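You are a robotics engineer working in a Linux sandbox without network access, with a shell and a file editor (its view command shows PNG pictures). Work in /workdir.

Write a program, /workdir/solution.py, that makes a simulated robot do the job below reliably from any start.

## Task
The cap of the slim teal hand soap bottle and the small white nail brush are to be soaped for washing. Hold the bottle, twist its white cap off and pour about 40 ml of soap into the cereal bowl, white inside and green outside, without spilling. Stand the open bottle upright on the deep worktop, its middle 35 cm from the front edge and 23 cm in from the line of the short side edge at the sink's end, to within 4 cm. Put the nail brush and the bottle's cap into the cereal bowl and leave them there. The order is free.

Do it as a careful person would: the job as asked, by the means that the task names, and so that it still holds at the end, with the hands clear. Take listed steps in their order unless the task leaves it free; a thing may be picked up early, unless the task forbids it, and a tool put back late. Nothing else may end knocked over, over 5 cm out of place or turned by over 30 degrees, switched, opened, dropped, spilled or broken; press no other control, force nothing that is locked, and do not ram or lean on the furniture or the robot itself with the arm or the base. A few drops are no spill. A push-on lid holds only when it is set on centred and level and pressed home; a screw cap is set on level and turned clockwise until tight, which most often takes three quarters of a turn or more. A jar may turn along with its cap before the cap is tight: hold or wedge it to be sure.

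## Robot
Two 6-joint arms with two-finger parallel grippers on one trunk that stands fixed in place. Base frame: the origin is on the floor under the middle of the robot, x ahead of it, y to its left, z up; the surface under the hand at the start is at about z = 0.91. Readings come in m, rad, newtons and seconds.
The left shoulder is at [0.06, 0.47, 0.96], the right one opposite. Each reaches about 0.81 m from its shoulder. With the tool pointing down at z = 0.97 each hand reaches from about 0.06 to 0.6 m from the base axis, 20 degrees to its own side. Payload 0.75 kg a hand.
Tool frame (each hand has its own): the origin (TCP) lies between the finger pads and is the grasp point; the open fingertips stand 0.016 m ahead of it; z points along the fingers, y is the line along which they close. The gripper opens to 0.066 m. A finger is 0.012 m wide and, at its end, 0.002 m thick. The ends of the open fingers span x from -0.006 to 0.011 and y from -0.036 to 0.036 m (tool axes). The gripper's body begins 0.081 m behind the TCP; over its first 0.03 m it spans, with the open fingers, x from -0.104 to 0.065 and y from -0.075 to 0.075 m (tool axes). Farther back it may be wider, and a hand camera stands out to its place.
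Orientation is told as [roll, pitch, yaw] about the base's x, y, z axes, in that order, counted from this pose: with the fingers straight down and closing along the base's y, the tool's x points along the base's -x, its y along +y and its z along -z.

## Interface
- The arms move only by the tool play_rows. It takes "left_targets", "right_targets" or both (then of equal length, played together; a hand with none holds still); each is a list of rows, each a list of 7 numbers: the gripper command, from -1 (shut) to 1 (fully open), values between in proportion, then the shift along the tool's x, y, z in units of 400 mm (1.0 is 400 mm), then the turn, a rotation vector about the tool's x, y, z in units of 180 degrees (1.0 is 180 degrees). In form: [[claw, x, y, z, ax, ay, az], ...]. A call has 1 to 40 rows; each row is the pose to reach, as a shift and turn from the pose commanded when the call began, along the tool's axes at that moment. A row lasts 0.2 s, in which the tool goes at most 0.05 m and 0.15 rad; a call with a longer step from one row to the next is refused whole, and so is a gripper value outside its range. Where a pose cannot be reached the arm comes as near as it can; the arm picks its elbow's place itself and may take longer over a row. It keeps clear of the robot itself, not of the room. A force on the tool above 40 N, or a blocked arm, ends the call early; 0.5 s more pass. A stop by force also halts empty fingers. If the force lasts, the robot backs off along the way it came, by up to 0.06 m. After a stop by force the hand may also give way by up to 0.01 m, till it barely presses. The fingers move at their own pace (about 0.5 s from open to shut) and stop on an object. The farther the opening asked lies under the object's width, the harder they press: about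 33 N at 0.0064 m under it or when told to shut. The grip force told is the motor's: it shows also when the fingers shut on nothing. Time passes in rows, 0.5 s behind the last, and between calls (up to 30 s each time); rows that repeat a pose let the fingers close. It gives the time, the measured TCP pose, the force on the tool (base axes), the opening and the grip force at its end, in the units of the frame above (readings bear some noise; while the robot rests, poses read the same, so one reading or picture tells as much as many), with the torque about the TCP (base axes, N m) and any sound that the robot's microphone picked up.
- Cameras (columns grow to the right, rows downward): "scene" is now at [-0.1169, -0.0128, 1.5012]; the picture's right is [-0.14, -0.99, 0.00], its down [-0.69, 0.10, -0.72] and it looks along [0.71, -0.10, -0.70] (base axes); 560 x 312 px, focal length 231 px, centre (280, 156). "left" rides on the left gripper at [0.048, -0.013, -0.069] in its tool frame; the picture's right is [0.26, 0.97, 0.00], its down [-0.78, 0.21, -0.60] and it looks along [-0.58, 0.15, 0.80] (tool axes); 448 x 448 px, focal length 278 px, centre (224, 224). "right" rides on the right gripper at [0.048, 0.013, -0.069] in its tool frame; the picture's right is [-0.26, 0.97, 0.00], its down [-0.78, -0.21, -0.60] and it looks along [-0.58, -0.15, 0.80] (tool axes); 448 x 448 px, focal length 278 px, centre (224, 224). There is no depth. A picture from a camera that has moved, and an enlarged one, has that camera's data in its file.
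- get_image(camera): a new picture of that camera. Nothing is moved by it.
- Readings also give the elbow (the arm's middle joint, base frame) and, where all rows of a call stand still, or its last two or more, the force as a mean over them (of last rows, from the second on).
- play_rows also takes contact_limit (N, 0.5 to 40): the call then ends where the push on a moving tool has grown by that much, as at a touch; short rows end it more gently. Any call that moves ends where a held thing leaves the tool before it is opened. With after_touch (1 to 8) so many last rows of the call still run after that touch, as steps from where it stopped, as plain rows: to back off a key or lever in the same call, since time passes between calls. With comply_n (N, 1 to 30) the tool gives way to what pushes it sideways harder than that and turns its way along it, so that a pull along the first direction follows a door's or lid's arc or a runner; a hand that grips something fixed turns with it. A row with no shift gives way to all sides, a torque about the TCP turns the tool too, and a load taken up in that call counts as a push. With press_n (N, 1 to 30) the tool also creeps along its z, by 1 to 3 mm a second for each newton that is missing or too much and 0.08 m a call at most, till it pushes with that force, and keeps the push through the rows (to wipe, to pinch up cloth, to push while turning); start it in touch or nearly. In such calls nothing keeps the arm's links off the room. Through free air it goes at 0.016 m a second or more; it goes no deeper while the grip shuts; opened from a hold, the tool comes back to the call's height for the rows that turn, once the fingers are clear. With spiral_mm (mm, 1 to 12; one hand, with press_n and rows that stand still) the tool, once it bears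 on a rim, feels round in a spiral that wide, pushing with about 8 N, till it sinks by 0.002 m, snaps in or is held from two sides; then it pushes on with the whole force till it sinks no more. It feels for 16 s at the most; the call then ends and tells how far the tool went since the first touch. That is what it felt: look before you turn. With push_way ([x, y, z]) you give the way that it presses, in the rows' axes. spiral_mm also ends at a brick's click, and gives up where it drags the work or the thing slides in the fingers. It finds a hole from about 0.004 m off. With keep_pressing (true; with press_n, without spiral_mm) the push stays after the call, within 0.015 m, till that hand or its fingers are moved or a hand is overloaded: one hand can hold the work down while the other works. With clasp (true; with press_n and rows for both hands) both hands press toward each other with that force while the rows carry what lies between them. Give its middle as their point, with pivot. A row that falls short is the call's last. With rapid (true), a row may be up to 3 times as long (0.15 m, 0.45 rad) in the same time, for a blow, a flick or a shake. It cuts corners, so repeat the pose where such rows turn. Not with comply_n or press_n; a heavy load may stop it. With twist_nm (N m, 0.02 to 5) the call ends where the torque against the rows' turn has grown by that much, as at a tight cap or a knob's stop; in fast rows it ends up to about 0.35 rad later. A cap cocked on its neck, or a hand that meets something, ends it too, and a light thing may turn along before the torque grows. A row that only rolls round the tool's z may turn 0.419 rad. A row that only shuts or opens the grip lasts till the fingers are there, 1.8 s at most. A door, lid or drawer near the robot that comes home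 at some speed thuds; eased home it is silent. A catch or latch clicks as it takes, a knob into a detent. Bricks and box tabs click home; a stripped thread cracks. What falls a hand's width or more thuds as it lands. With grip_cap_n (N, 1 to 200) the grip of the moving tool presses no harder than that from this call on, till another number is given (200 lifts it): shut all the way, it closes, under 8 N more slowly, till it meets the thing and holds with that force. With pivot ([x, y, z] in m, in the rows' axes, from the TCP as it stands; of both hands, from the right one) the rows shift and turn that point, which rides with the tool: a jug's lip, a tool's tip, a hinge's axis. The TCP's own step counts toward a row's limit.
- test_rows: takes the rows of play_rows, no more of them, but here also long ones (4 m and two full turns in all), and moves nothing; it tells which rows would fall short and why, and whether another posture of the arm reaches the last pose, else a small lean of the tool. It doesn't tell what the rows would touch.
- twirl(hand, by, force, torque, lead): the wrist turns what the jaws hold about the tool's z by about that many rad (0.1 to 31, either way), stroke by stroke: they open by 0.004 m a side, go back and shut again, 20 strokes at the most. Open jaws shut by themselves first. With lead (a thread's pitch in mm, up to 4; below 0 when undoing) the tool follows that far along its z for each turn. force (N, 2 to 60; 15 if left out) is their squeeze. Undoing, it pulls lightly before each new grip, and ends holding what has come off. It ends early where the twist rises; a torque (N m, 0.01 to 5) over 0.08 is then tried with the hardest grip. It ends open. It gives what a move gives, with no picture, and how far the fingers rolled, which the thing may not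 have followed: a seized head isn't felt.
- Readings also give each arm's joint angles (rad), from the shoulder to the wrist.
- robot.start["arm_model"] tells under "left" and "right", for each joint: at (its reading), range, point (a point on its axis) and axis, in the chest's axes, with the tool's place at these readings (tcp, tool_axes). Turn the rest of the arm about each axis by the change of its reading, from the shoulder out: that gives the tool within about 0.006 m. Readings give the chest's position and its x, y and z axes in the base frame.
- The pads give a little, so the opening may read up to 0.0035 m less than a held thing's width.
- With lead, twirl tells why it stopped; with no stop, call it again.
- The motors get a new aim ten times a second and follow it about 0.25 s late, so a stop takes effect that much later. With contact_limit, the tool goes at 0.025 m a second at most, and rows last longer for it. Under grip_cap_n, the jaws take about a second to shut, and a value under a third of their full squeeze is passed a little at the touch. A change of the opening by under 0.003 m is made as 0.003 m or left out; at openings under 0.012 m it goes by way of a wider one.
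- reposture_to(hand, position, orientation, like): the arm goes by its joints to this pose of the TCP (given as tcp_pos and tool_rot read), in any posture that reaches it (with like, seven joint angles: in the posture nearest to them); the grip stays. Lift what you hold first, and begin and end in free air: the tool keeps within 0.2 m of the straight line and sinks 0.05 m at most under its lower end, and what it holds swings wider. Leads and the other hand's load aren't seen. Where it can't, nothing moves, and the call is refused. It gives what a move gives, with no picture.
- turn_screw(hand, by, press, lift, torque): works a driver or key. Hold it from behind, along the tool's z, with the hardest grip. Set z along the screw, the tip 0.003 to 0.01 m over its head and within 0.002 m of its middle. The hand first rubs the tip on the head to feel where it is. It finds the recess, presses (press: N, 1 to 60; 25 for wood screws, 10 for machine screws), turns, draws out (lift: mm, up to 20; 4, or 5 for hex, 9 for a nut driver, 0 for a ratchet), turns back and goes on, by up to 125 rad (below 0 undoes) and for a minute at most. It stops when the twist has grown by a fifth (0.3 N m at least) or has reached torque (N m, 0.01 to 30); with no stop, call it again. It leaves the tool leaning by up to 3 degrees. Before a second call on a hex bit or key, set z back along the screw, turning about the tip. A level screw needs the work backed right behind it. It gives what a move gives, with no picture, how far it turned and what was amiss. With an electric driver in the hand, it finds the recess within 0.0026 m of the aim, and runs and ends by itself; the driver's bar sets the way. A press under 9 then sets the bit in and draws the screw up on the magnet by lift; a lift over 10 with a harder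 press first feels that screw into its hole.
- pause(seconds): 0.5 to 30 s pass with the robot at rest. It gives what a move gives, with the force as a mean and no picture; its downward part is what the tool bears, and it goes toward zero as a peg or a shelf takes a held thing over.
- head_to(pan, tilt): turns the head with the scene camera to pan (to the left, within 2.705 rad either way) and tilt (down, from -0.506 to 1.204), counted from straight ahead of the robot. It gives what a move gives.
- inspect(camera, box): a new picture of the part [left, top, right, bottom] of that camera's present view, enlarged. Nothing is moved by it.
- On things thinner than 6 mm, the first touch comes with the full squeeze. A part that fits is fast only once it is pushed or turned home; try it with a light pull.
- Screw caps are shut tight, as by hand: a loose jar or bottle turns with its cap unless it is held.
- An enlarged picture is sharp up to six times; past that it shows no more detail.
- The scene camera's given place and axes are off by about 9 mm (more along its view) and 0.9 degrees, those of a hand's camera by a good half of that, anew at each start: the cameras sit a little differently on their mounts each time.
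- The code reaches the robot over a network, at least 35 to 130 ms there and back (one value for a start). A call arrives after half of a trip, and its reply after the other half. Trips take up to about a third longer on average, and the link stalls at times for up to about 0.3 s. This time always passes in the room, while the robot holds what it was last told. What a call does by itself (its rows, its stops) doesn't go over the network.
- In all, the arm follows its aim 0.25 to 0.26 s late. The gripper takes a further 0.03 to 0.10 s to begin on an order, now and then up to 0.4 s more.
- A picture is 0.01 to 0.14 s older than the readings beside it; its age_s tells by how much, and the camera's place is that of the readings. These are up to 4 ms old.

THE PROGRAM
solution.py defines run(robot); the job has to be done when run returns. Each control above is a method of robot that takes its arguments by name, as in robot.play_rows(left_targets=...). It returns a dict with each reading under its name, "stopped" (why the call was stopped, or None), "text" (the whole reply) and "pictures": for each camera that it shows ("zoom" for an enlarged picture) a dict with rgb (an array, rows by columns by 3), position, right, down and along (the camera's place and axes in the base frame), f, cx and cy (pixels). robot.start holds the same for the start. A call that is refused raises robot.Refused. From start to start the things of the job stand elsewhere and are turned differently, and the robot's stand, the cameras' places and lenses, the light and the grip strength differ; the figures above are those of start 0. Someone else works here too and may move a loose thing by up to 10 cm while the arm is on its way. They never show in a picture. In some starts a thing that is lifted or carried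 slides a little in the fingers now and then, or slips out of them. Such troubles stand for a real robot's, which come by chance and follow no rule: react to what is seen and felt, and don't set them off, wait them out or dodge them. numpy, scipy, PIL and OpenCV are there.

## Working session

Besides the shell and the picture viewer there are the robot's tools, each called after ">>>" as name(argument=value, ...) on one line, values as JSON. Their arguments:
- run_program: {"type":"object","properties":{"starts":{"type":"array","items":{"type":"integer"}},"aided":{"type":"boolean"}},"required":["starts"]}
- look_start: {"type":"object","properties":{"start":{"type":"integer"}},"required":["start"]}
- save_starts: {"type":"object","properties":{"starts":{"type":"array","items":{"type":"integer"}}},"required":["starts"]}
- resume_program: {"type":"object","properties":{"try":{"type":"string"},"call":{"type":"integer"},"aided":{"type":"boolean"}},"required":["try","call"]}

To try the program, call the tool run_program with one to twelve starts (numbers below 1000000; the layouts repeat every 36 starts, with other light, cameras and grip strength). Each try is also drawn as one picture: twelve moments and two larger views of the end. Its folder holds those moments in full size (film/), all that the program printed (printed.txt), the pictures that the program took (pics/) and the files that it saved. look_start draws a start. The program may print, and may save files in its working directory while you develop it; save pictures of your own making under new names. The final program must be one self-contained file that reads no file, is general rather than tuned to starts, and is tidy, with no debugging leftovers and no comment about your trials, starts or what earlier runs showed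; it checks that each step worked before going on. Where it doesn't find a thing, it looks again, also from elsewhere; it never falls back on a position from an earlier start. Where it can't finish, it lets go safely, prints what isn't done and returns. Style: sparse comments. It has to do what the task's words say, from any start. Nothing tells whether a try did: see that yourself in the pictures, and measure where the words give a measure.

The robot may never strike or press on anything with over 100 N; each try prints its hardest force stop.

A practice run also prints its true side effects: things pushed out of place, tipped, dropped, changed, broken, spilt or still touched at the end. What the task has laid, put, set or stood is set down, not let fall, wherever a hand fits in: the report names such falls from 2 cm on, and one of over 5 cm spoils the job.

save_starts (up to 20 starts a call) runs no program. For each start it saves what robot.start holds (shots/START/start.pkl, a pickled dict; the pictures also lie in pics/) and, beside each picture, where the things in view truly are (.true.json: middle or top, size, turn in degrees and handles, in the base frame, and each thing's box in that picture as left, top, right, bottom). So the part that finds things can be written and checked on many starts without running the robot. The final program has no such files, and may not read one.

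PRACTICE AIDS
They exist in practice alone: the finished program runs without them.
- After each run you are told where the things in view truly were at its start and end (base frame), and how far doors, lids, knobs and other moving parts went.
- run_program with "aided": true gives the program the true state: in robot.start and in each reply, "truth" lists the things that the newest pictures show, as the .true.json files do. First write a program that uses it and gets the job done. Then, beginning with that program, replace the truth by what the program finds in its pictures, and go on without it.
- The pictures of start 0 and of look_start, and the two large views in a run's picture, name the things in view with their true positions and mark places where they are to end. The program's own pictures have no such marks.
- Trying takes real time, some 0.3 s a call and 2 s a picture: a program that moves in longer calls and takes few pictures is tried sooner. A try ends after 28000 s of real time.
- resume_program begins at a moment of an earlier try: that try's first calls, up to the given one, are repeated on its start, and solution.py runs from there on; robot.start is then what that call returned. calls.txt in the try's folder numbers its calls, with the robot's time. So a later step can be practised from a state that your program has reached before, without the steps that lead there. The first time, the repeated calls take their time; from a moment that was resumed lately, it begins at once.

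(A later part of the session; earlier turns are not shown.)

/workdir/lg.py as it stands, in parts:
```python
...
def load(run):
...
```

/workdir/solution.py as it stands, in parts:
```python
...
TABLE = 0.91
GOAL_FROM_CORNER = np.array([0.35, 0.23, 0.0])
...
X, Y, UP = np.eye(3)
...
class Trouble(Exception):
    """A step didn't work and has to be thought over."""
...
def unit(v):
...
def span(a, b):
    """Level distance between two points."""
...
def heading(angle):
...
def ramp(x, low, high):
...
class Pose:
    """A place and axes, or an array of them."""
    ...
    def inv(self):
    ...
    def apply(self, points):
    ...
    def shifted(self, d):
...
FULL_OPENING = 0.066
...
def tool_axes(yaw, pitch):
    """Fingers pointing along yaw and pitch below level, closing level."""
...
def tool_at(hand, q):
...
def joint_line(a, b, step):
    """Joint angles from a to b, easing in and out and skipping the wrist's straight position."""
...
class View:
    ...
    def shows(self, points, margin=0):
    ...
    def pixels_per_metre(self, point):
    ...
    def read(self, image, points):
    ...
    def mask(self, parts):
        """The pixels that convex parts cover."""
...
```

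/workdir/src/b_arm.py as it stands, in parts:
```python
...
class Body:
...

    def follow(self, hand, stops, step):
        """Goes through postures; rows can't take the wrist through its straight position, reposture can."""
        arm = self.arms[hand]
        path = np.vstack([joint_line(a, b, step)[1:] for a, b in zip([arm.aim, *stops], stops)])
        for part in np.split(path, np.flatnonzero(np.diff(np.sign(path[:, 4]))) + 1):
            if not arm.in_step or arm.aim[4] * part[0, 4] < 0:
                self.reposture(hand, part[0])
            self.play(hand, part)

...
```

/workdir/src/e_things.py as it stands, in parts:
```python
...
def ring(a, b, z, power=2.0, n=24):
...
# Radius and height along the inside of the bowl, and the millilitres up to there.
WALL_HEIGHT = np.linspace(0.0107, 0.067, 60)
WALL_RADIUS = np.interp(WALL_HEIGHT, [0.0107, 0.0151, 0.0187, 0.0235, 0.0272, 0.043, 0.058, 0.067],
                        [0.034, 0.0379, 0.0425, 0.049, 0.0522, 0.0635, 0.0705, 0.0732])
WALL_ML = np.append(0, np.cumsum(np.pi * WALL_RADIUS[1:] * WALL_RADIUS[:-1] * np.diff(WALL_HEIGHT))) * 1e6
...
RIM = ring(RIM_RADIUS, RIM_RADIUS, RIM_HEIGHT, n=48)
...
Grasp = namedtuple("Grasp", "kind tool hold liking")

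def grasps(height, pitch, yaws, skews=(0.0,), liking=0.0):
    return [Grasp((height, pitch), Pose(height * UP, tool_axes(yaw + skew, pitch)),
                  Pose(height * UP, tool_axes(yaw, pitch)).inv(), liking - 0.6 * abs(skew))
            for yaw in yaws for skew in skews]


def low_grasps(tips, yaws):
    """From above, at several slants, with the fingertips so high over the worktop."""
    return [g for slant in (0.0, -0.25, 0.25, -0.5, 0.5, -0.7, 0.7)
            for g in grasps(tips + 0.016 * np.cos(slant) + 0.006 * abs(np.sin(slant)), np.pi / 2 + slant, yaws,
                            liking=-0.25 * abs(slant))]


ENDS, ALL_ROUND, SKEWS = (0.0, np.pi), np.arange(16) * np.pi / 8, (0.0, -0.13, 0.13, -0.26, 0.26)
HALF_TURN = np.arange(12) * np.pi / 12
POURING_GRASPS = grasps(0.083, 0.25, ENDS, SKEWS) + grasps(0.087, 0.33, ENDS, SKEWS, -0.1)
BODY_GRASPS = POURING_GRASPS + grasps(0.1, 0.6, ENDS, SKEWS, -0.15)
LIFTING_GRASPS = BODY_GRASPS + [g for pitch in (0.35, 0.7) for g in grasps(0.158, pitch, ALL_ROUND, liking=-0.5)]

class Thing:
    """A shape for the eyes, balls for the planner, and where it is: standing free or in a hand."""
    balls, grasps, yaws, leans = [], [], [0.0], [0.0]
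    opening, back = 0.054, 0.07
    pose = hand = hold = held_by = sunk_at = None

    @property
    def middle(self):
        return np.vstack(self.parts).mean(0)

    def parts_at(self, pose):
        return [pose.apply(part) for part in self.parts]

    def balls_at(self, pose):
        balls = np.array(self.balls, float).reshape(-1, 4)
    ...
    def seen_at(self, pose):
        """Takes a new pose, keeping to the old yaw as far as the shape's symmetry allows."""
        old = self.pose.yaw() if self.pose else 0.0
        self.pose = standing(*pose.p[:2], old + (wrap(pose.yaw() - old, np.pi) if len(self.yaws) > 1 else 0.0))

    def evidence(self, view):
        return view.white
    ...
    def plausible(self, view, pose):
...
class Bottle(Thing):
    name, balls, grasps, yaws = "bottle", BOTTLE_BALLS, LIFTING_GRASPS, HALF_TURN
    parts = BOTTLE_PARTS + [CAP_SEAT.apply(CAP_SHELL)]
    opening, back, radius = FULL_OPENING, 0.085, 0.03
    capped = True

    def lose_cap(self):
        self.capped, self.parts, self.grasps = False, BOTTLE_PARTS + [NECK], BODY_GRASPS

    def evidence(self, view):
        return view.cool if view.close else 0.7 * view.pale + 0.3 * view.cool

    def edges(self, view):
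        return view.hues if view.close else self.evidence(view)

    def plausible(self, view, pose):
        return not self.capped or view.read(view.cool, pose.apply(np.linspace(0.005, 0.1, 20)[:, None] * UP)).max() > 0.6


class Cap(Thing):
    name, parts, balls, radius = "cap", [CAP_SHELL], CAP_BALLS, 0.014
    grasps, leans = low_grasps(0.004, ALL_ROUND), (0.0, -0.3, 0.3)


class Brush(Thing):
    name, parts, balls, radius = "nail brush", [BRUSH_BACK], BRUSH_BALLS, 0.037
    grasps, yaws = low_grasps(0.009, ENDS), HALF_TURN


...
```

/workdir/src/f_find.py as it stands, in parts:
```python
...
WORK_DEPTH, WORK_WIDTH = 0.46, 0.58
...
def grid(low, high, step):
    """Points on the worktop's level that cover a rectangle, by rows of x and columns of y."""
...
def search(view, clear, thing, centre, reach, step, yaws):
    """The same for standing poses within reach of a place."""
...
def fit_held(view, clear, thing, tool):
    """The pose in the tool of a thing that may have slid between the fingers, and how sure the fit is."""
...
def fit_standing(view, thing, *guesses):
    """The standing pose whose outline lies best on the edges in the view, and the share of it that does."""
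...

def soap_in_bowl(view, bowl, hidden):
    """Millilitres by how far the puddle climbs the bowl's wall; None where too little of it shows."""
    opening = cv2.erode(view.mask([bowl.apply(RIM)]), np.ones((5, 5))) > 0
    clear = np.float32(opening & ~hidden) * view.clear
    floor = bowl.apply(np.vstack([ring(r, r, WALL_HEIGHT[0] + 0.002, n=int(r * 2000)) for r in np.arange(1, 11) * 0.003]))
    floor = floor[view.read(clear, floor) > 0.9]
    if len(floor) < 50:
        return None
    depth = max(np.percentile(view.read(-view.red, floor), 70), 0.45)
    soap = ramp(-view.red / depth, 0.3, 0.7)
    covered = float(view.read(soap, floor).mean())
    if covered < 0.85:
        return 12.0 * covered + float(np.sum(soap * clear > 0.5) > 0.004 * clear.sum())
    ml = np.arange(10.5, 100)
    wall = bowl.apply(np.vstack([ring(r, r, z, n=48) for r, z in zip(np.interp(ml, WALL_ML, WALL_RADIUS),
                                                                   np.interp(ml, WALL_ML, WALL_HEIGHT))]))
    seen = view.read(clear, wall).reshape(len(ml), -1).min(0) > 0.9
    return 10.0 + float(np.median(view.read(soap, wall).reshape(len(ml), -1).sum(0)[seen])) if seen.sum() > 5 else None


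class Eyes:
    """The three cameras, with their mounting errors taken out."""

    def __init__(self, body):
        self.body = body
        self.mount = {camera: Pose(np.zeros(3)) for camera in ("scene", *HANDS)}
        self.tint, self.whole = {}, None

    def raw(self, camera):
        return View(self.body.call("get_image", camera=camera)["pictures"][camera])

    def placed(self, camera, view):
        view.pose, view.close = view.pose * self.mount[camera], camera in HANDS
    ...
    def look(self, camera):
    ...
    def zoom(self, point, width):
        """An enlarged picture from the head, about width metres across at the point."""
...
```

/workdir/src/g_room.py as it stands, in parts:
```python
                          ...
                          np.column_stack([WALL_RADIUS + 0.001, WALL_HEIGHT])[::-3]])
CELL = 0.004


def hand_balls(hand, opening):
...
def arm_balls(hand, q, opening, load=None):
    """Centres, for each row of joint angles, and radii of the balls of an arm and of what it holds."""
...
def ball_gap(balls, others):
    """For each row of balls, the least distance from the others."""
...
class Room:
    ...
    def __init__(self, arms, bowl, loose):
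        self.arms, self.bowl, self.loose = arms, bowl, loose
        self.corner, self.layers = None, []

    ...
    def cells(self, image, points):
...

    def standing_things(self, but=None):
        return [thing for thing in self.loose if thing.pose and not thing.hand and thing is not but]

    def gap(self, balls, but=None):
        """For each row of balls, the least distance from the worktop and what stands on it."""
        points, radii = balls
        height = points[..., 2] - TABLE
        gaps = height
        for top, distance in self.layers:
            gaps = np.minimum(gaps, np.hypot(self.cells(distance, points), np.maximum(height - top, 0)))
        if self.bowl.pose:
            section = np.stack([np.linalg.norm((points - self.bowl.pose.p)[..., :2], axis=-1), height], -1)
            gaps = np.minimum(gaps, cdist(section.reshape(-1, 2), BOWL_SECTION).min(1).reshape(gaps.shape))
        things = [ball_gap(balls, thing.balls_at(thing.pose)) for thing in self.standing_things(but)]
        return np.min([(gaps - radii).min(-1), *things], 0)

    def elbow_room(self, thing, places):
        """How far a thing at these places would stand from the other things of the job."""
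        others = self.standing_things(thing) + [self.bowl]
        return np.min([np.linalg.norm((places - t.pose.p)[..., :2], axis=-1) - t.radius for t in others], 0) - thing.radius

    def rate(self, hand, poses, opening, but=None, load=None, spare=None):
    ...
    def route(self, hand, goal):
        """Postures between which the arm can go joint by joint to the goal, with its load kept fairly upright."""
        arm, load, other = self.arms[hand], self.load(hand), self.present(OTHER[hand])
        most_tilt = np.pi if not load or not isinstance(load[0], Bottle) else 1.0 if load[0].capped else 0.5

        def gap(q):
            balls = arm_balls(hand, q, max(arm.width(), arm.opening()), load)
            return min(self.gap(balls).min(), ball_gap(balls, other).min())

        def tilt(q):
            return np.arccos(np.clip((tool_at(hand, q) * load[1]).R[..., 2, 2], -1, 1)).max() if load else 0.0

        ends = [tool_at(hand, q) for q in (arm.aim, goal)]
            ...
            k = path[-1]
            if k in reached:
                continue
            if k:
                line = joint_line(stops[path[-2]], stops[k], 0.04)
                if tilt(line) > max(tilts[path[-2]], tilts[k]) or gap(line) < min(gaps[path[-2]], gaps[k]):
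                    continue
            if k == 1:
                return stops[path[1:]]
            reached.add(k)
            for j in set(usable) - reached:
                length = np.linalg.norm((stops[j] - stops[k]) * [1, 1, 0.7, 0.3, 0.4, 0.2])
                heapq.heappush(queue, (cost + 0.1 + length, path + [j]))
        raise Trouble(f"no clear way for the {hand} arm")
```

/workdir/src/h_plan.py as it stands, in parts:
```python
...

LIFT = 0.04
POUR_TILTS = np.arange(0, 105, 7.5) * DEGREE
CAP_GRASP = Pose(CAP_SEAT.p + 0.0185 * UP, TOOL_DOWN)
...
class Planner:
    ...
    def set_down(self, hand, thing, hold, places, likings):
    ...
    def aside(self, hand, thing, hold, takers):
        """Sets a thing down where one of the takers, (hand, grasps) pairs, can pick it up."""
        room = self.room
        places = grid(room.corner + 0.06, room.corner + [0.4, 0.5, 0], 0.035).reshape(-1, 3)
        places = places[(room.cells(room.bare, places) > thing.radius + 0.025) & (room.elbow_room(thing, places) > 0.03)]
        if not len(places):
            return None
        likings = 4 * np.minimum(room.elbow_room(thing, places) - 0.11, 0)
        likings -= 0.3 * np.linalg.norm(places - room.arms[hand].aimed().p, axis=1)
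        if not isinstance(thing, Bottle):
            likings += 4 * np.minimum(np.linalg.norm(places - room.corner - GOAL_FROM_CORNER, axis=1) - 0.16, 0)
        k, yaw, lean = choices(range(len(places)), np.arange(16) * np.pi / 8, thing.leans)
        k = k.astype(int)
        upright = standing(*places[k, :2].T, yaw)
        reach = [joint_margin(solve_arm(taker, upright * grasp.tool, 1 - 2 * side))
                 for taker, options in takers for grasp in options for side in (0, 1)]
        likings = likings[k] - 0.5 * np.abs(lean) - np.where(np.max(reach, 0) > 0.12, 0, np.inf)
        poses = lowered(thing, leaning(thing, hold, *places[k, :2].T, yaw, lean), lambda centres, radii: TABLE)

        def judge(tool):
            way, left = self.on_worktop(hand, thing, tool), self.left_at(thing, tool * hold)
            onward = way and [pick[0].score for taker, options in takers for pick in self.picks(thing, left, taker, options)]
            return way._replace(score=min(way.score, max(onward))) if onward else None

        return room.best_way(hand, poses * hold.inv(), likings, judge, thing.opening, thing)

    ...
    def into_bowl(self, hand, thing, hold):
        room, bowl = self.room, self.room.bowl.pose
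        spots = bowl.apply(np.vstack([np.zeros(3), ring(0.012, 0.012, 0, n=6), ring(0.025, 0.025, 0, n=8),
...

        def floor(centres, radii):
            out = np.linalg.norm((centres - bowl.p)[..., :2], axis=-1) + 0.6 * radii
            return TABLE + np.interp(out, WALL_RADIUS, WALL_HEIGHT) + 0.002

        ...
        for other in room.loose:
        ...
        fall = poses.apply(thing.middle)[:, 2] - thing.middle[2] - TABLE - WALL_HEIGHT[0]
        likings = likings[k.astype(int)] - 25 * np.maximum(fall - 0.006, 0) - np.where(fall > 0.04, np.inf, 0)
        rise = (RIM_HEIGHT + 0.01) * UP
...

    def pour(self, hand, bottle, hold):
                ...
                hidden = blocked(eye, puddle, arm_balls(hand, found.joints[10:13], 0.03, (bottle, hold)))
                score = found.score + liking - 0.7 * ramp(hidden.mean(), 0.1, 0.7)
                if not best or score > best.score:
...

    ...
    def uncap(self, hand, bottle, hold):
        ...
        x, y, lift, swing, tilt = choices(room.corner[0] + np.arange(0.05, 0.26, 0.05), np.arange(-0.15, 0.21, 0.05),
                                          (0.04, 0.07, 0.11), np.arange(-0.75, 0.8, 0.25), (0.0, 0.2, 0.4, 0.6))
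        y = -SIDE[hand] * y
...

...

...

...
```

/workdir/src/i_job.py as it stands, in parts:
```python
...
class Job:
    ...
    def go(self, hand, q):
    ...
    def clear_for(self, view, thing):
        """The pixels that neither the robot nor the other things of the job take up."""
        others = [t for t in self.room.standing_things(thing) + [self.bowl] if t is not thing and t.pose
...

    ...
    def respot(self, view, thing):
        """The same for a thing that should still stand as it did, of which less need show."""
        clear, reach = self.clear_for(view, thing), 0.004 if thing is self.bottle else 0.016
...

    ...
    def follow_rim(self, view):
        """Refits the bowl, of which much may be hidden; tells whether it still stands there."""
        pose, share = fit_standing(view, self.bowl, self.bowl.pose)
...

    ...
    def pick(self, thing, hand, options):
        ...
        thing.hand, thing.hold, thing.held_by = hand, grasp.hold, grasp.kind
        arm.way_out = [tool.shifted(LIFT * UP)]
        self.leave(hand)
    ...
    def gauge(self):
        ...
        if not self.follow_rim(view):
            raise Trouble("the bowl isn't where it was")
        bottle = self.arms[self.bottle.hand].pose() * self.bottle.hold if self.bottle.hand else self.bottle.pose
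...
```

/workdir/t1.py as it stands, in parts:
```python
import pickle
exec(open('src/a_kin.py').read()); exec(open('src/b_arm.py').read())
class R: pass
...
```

View /workdir/v/a.png

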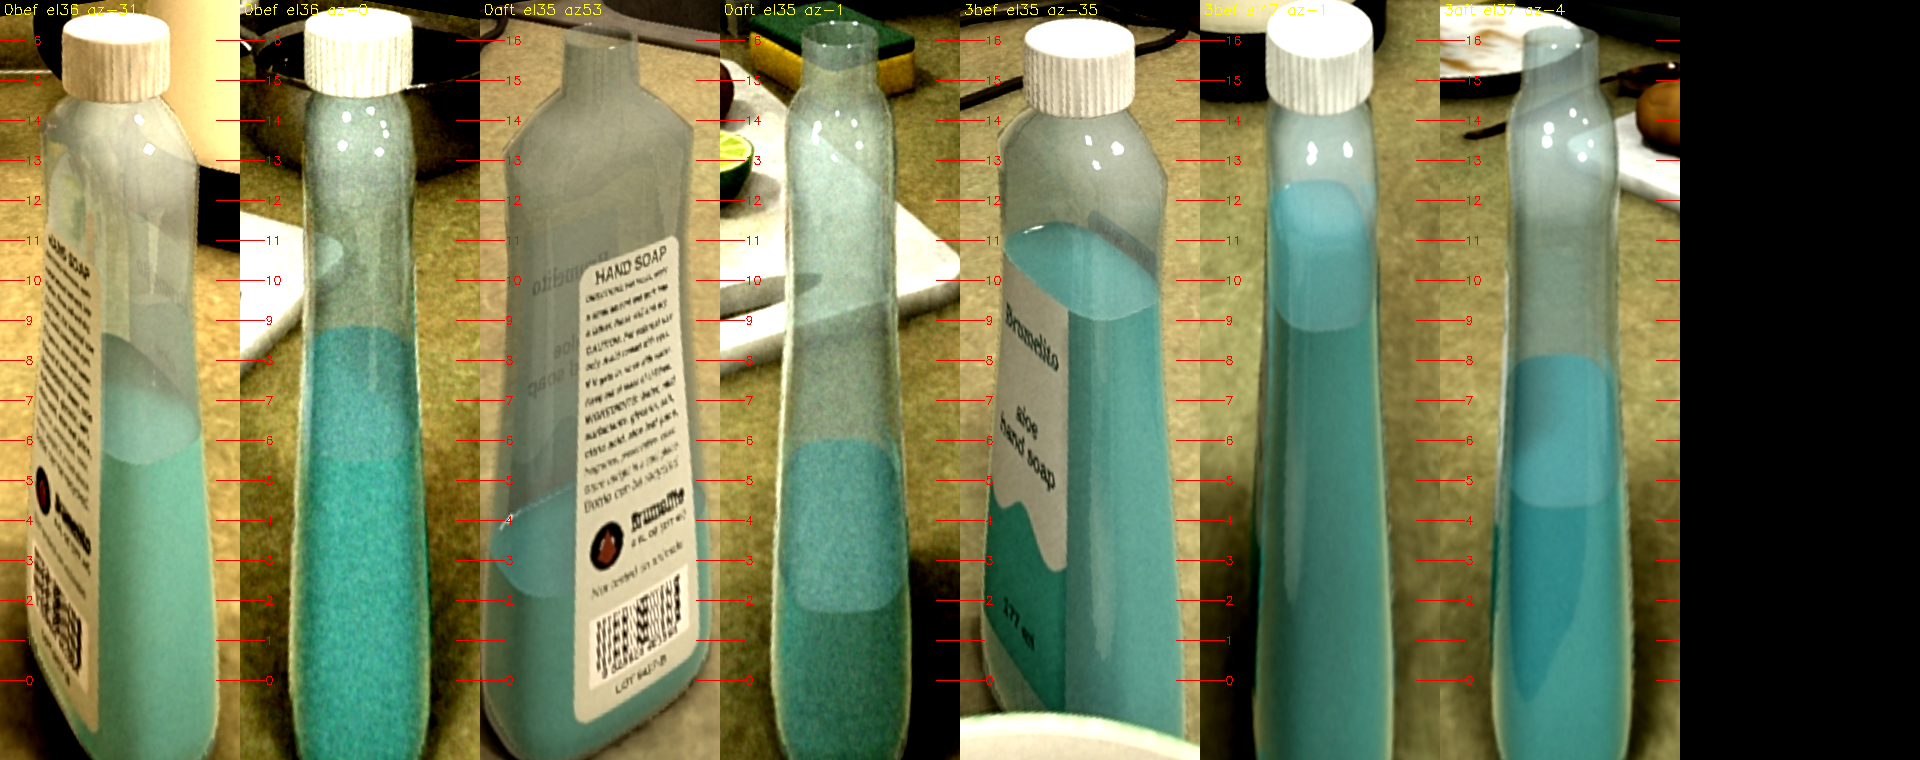

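```bash
cd /workdir; cp -r src old/src022; cp solution.py old/sol023.py
sed -i 's/\[a-i\]/[a-k]/' build.sh lg.py
git --version >/dev/null 2>&1 && echo git ok
python3 - <<'E'
import re
def sub(f,a,b,n=1):
    s=open(f).read(); assert s.count(a)>=1,(f,a); s=s.replace(a,b) if n==0 else s.replace(a,b,n); open(f,'w').write(s)
f='src/e_things.py'
sub(f,'''WALL_HEIGHT = np.linspace(0.0107, 0.067, 60)
WALL_RADIUS = np.interp(WALL_HEIGHT, [0.0107, 0.0151, 0.0187, 0.0235, 0.0272, 0.043, 0.058, 0.067],
                        [0.034, 0.0379, 0.0425, 0.049, 0.0522, 0.0635, 0.0705, 0.0732])''',
'''WALL_HEIGHT = np.linspace(0.0075, 0.067, 60)
WALL_RADIUS = np.interp(WALL_HEIGHT, [0.0075, 0.0107, 0.0151, 0.0187, 0.0235, 0.0272, 0.043, 0.058, 0.067],
                        [0.03, 0.034, 0.0379, 0.0425, 0.049, 0.0522, 0.0635, 0.0705, 0.0732])''')
sub(f,'''def grasps(height, pitch, yaws, skews=(0.0,), liking=0.0):
    return [Grasp((height, pitch), Pose(height * UP, tool_axes(yaw + skew, pitch)),
                  Pose(height * UP, tool_axes(yaw, pitch)).inv(), liking - 0.6 * abs(skew))
            for yaw in yaws for skew in skews]


def low_grasps(tips, yaws):
    """From above, at several slants, with the fingertips so high over the worktop."""
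    return [g for slant in (0.0, -0.25, 0.25, -0.5, 0.5, -0.7, 0.7)
            for g in grasps(tips + 0.016 * np.cos(slant) + 0.006 * abs(np.sin(slant)), np.pi / 2 + slant, yaws,
                            liking=-0.25 * abs(slant))]
''','''def grasps(height, pitch, yaws, skews=(0.0,), liking=0.0, beyond=0.0):
    """Grasps at a height, and so far beyond the thing's middle; skewed fingers turn it into line as they shut."""
    places = [height * UP + beyond * heading(yaw) for yaw in yaws]
    return [Grasp((height, pitch, beyond), Pose(place, tool_axes(yaw + skew, pitch)),
                  Pose(place, tool_axes(yaw, pitch)).inv(), liking - 0.6 * abs(skew))
            for yaw, place in zip(yaws, places) for skew in skews]


def low_grasps(tips, yaws, slants=(0.0, -0.25, 0.25, -0.5, 0.5, -0.7, 0.7), off_middle=0.0):
    """From above, at several slants, with the fingertips so high over the worktop."""
    return [g for slant in slants
            for g in grasps(tips + 0.016 * np.cos(slant) + 0.006 * abs(np.sin(slant)), np.pi / 2 + slant, yaws,
                            liking=-0.25 * abs(slant) - 8 * off_middle, beyond=np.sign(slant) * off_middle)]
''')
sub(f,'''BODY_GRASPS = POURING_GRASPS + grasps(0.1, 0.6, ENDS, SKEWS, -0.15)
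''','''BODY_GRASPS = POURING_GRASPS + [g for height, pitch in ((0.1, 0.6), (0.122, 0.3), (0.122, 0.55), (0.124, 0.85))
                                for g in grasps(height, pitch, ENDS, SKEWS, -0.15)]
''')
sub(f,'''    opening, back = 0.054, 0.07
    pose = hand = hold = held_by = sunk_at = None
''','''    opening, back, lift = 0.054, 0.07, 0.04
    pose = hand = hold = held_by = sunk_at = None
    astray = False
''')
sub(f,'''        return np.vstack(self.parts).mean(0)
''','''        return np.vstack(self.parts).mean(0)

    @property
    def height(self):
        return np.vstack(self.parts)[:, 2].max()
''')
sub(f,'''if len(self.yaws) > 1 else 0.0))
''','''if len(self.yaws) > 1 else 0.0))
        self.astray = False
''')
sub(f,'''    opening, back, radius = FULL_OPENING, 0.085, 0.03
''','''    opening, back, lift, radius = FULL_OPENING, 0.085, 0.06, 0.03
''')
sub(f,'''        return not self.capped or view.read(view.cool, pose.apply(np.linspace(0.005, 0.1, 20)[:, None] * UP)).max() > 0.6
''','''        axis = pose.apply(np.linspace(0.005, 0.1, 20)[:, None] * UP)
        return not self.capped or view.read(view.cool, axis).max() > 0.4
''')
sub(f,'''    grasps, leans = low_grasps(0.004, ALL_ROUND), (0.0, -0.3, 0.3)
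''','''    grasps, leans, footprint = low_grasps(0.004, ALL_ROUND), (0.0, -0.3, 0.3), 0.00057
''')
sub(f,'''    grasps, yaws = low_grasps(0.009, ENDS), HALF_TURN
''','''    grasps = low_grasps(0.009, ENDS) + low_grasps(0.009, ENDS, (-0.45, 0.45, -0.75, 0.75), 0.017)
    yaws, footprint = HALF_TURN, 0.0018
''')

f='src/f_find.py'
s=open(f).read()
a=s.index('def soap_in_bowl'); b=s.index('class Eyes')
s=s[:a]+'''def soap_in_bowl(view, bowl, hidden):
    """Millilitres by how far the puddle climbs the bowl's wall; None where too little of it shows."""
    opening = cv2.erode(view.mask([bowl.apply(RIM)]), np.ones((5, 5))) > 0
    clear = np.float32(opening & ~hidden) * view.clear
    floor = bowl.apply(np.vstack([ring(r, r, 0.011, n=int(r * 2000)) for r in np.arange(1, 11) * 0.003]))
    floor = floor[view.read(clear, floor) > 0.9]
    if len(floor) < 50:
        return None
    soap = ramp(-view.red / max(np.percentile(view.read(-view.red, floor), 70), 0.45), 0.3, 0.7)
    covered = float(view.read(soap, floor).mean())
    if covered < 0.85:
        return 12.0 * covered
    ml = np.arange(10.5, 100)
    levels = zip(np.interp(ml, WALL_ML, WALL_RADIUS), np.interp(ml, WALL_ML, WALL_HEIGHT))
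    wall = bowl.apply(np.vstack([ring(r, r, z, n=48) for r, z in levels]))
    seen = view.read(clear, wall).reshape(len(ml), -1).min(0) > 0.9
    climbed = view.read(soap, wall).reshape(len(ml), -1).sum(0)[seen]
    return 10.0 + float(np.median(climbed)) if len(climbed) > 5 else None


def lies_in_soap(view, bowl, thing):
    """Whether something of the thing's size breaks the puddle's surface near where it was let go."""
    soap = (view.teal > 0.5) & (view.mask([bowl.apply(RIM)]) > 0)
    if not soap.any():
        return False
    puddle = cv2.fillConvexPoly(np.zeros_like(view.teal), cv2.convexHull(cv2.findNonZero(np.uint8(soap))), 1.0)
    middle, reach = thing.sunk_at.apply(thing.middle), thing.radius + 0.02
    points = grid(middle - reach, middle + reach, 0.002) + 0.02 * UP
    return view.read(puddle * view.clear * ~soap, points).sum() * 0.002 ** 2 > 0.4 * thing.footprint


'''+s[b:]
open(f,'w').write(s)

f='src/b_arm.py'
sub(f,'''    def follow(self, hand, stops, step):
        """Goes through postures; rows can't take the wrist through its straight position, reposture can."""
        arm = self.arms[hand]
        path = np.vstack([joint_line(a, b, step)[1:] for a, b in zip([arm.aim, *stops], stops)])
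''','''    def follow(self, hand, path):
        """Goes through postures; rows can't take the wrist through its straight position, reposture can."""
        arm = self.arms[hand]
''')

f='src/g_room.py'
sub(f,'''    def standing_things(self, but=None):
        return [thing for thing in self.loose if thing.pose and not thing.hand and thing is not but]
''','''    def standing_things(self, but=None):
        return [thing for thing in self.loose if thing.pose and not thing.hand and thing is not but]

    def on_worktop(self, but=None):
        """The same, and the bowl."""
        return [self.bowl] * bool(self.bowl.pose and self.bowl is not but) + self.standing_things(but)

    def whereabouts(self, thing):
        return self.arms[thing.hand].pose() * thing.hold if thing.hand else thing.pose

    def could_meet(self, hand, path, thing):
        """For each row of joint angles, whether the thing could be in the arm's way if someone had moved it."""
        centres, radii = arm_balls(hand, path, FULL_OPENING, self.load(hand))
        near = np.linalg.norm((centres - thing.pose.p)[..., :2], axis=-1) - radii < thing.radius + 0.11
        return (near & (centres[..., 2] - radii < TABLE + thing.height + 0.02)).any(-1)
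''')
sub(f,'''        others = self.standing_things(thing) + [self.bowl]
        return np.min([np.linalg.norm((places - t.pose.p)[..., :2], axis=-1) - t.radius for t in others], 0) - thing.radius
''','''        gaps = [np.linalg.norm((places - t.pose.p)[..., :2], axis=-1) - t.radius for t in self.on_worktop(thing)]
        return np.min([np.ones(len(places)), *gaps], 0) - thing.radius
''')
sub(f,'''        """Postures between which the arm can go joint by joint to the goal, with its load kept fairly upright."""
''','''        """Rows of joint angles that lead to the goal, with the bottle kept fairly upright."""
''')
sub(f,'''        most_tilt = np.pi if not load or not isinstance(load[0], Bottle) else 1.0 if load[0].capped else 0.5
''','''        bottle = load and isinstance(load[0], Bottle)
        most_tilt = np.pi if not bottle else 1.0 if load[0].capped else 0.5
''')
sub(f,'''            return min(self.gap(balls).min(), ball_gap(balls, other).min())
''','''            gaps = [self.gap(balls), ball_gap(balls, other)]
            if bottle:
                gaps.append(self.gap(load[0].balls_at((tool_at(hand, np.atleast_2d(q)) * load[1]).shifted(-SLIDE * UP))))
            return np.min(gaps)
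''')
sub(f,'''                return stops[path[1:]]
''','''                legs = zip(stops[path], stops[path[1:]])
                return np.vstack([joint_line(a, b, 0.05 if bottle else 0.08)[1:] for a, b in legs])
''')
sub(f,'CELL = 0.004\n','CELL = 0.004\nSLIDE = 0.02\n')

f='src/h_plan.py'
sub(f,'LIFT = 0.04\n','')
sub(f,'tool.shifted(LIFT * UP)','tool.shifted(thing.lift * UP)')
sub(f,'''        """Sets a thing down where one of the takers, (hand, grasps) pairs, can pick it up."""''','''        """Sets a thing down where one of the takers, (hand, grasps) pairs, can pick it up; with none, anywhere."""''')
sub(f,'''        if not isinstance(thing, Bottle):
            likings += 4 * np.minimum(np.linalg.norm(places - room.corner - GOAL_FROM_CORNER, axis=1) - 0.16, 0)
''','''        if not isinstance(thing, Bottle):
            likings += 4 * np.minimum(np.linalg.norm(places - room.corner - GOAL_FROM_CORNER, axis=1) - 0.16, 0)
        if not takers:
            return self.set_down(hand, thing, hold, places, likings)
''')
sub(f,'(0.04, 0.07, 0.11), np.arange(-0.75','(0.05, 0.075, 0.11), np.arange(-0.75')
sub(f,'TABLE + np.interp(out, WALL_RADIUS, WALL_HEIGHT) + 0.002','TABLE + np.interp(out, WALL_RADIUS, WALL_HEIGHT) + 0.004')
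sub(f,'ramp(hidden.mean(), 0.1, 0.7)','ramp(hidden.mean(), 0.1, 0.7)')
sub(f,'np.maximum(fall - 0.006, 0) - np.where(fall > 0.04, np.inf, 0)','np.maximum(fall - 0.009, 0) - np.where(fall > 0.04, np.inf, 0)')
E
git mv 2>/dev/null; mv src/i_job.py src/j_job.py
cat > src/i_seek.py <<'E'


# ---------------------------------------------------------------- keeping track of things

class Finder:
    """Finds the things of the job in pictures, knowing where the others are."""

    def __init__(self, room, eyes):
        self.room, self.eyes = room, eyes

    def clear_for(self, view, thing):
        """The pixels that neither the robot nor the other things of the job take up."""
        room, parts = self.room, []
        for other in [room.bowl, *room.loose]:
            pose = other is not thing and not other.astray and room.whereabouts(other)
            if pose and view.shows(pose.apply(other.middle), -view.size[0] / 3):
                parts += other.parts_at(pose)
        return view.clear * (cv2.dilate(view.mask(parts), np.ones((3, 3))) == 0)

    def close_up(self, thing, near):
        return self.eyes.zoom(near + thing.middle, 0.42)

    def spot(self, view, thing, near, reach):
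        """The thing's pose in this view, within reach of a place, or None. Among clutter it has to show better."""
        room, clear = self.room, self.clear_for(view, thing)
        score, pose = search(view, clear, thing, near, reach, 0.004, thing.yaws)
        if np.abs(pose.p - near)[:2].max() > reach - 0.006:
            score, pose = search(view, clear, thing, pose.p, 0.024, 0.004, thing.yaws)
        pose, share = fit_standing(view, thing, pose)
        likely = room.bare is not None and room.cells(room.bare, pose.p) > 0.008 and thing.plausible(view, pose)
        return pose if score * share > (0.3 if likely else 0.45) else None

    def respot(self, view, thing):
        """The same for a thing that should still stand as it did, of which less need show."""
        clear, reach = self.clear_for(view, thing), 0.004 if isinstance(thing, Bottle) else 0.016
        score, pose = search(view, clear, thing, thing.pose.p, reach, 0.004, [thing.pose.yaw()])
        pose, share = fit_standing(view, thing, pose, thing.pose)
        return pose if score * share > 0.15 and span(pose.p, thing.pose.p) < 0.02 else None

    def from_head(self, thing, near, reach=0.04):
        return self.spot(self.close_up(thing, near), thing, near, reach)

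    def scan(self, thing, view=None):
        """Tries the likeliest places of the work area that a view, or else the head, shows."""
        corner = self.room.corner
        view = view or self.eyes.zoom(corner + [0.25, 0.3, 0.03], 0.95)
        clear = self.clear_for(view, thing)
        tiles = grid(corner + 0.06, corner + [WORK_DEPTH - 0.05, WORK_WIDTH, 0], 0.125).reshape(-1, 3)
        found = [search(view, clear, thing, tile, 0.064, 0.008, thing.yaws) for tile in tiles]
        found = sorted((f for f in found if f[0] > 0.2), key=lambda f: -f[0] - 0.1 * thing.plausible(view, f[1]))
        for _, rough in found[:4]:
            pose = self.spot(view, thing, rough.p, 0.04) if view.close else self.from_head(thing, rough.p)
            if pose:
                return pose

    def vacated(self, view, thing):
        """Whether bare worktop shows where the thing should be."""
        middle = thing.pose.apply(thing.middle)
        if not view.shows(middle, -view.size[0] / 8):
            return False
        depth = ndimage.distance_transform_edt(view.mask(thing.parts_at(thing.pose)))
        core = depth > 0.15 * thing.radius * view.pixels_per_metre(middle)
        return core.any() and (view.bare * self.clear_for(view, thing))[core].mean() > (0.45 if view.close else 0.22)

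    def moved(self, thing, hand=None):
        """Whether the head, or an empty hand, sees that a thing has left its place. One that is hidden hasn't."""
        view = self.close_up(thing, thing.pose.p)
        if self.respot(view, thing):
            return False
        pose = self.spot(view, thing, thing.pose.p, 0.1)
        if pose:
            return span(pose.p, thing.pose.p) > 0.02
        if self.vacated(view, thing):
            return True
        view = hand and not self.room.load(hand) and self.eyes.look(hand)
        return bool(view) and self.vacated(view, thing) and not self.respot(view, thing)

    def follow_rim(self, view):
        """Refits the bowl, of which much may be hidden; tells whether it still stands there."""
        bowl = self.room.bowl
        pose, share = fit_standing(view, bowl, bowl.pose)
        if share > 0.3:
            bowl.pose = pose
        return share > 0.3

    def gauge(self, bottle):
        """The millilitres in the bowl, or None where the puddle is hidden."""
        bowl = self.room.bowl
        view = self.eyes.zoom(bowl.pose.p + 0.04 * UP, 0.3)
        if not self.follow_rim(view):
            raise Trouble("the bowl isn't where it was")
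        hidden = cv2.dilate(view.mask(bottle.parts_at(self.room.whereabouts(bottle))), np.ones((25, 25))) > 0
        return soap_in_bowl(view, bowl.pose, hidden)

    def hold_of(self, bottle):
        """The bottle's pose in the hand as the head sees it, or None where its broad side doesn't show."""
        tool = self.room.arms[bottle.hand].pose()
        middle = (tool * bottle.hold).apply(bottle.middle)
        if abs(tool.R[:, 1] @ unit(middle - self.eyes.whole.pose.p)) < 0.5 or not self.eyes.whole.shows(middle, 20):
            return None
        view = self.eyes.zoom(middle, 0.42)
        hold, sureness = fit_held(view, self.clear_for(view, bottle), bottle, tool)
        return hold if sureness > 0.33 else None
E
sed -i 's/        self.corner, self.layers = None, \[\]/        self.corner, self.bare, self.layers = None, None, []/' src/g_room.py; cat t31.py | head -30
```

```text
from lg import *
import time
H=pickle.load(open('held22.pkl','rb')); out=[]; rng=np.random.default_rng(0); res={}
for e in H:
    if e['thing']=='bottle' and not e['close'] and e['tag'] in ('uncap','tip 0','picked','down'):
        v=view_of(e); t=thing_of(e); T=Pose(*e['tool']); h0=Pose(*e['hold']); tr=e['truth'][NAMES['bottle']]
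        d=(np.array(tr['centre'])-(T*h0).apply(.081*UP))@T.R*1000
        t.hold=h0 if e['run']==11 else Pose([rng.uniform(-.035,.005),0,rng.uniform(-.015,.015)],turn(Y,rng.uniform(-.2,.2)))*h0
        hold,sure=fit_held(v,v.clear,t,T); P=T*hold
        d2=(hold.apply(.081*UP)-h0.apply(.081*UP))*1000; rot=np.degrees(rot_vector(hold.R@h0.R.T)[1])
        face=abs(T.R[:,1]@unit((T.p-v.pose.p)*[1,1,0]))
        res.setdefault(e['tag'],[]).append('%2d: t(%3.0f %3.0f) f(%3.0f %3.0f %3.0f°) s%.2f a%.1f'%(e['run'],d[0],d[2],d2[0],d2[2],rot,sure,face))
        if e['tag'] in('uncap',): out.append(label(draw(e['rgb'].copy(),v,t.parts_at(P),(255,0,0)),'%d %d'%(e['run'],e['n']))[:,120:440])
for k,r in res.items():
    print(k)
    for i in range(0,len(r),3): print('  ',' | '.join(r[i:i+3]))
sheet(out,8,'v/a.png',230)
```

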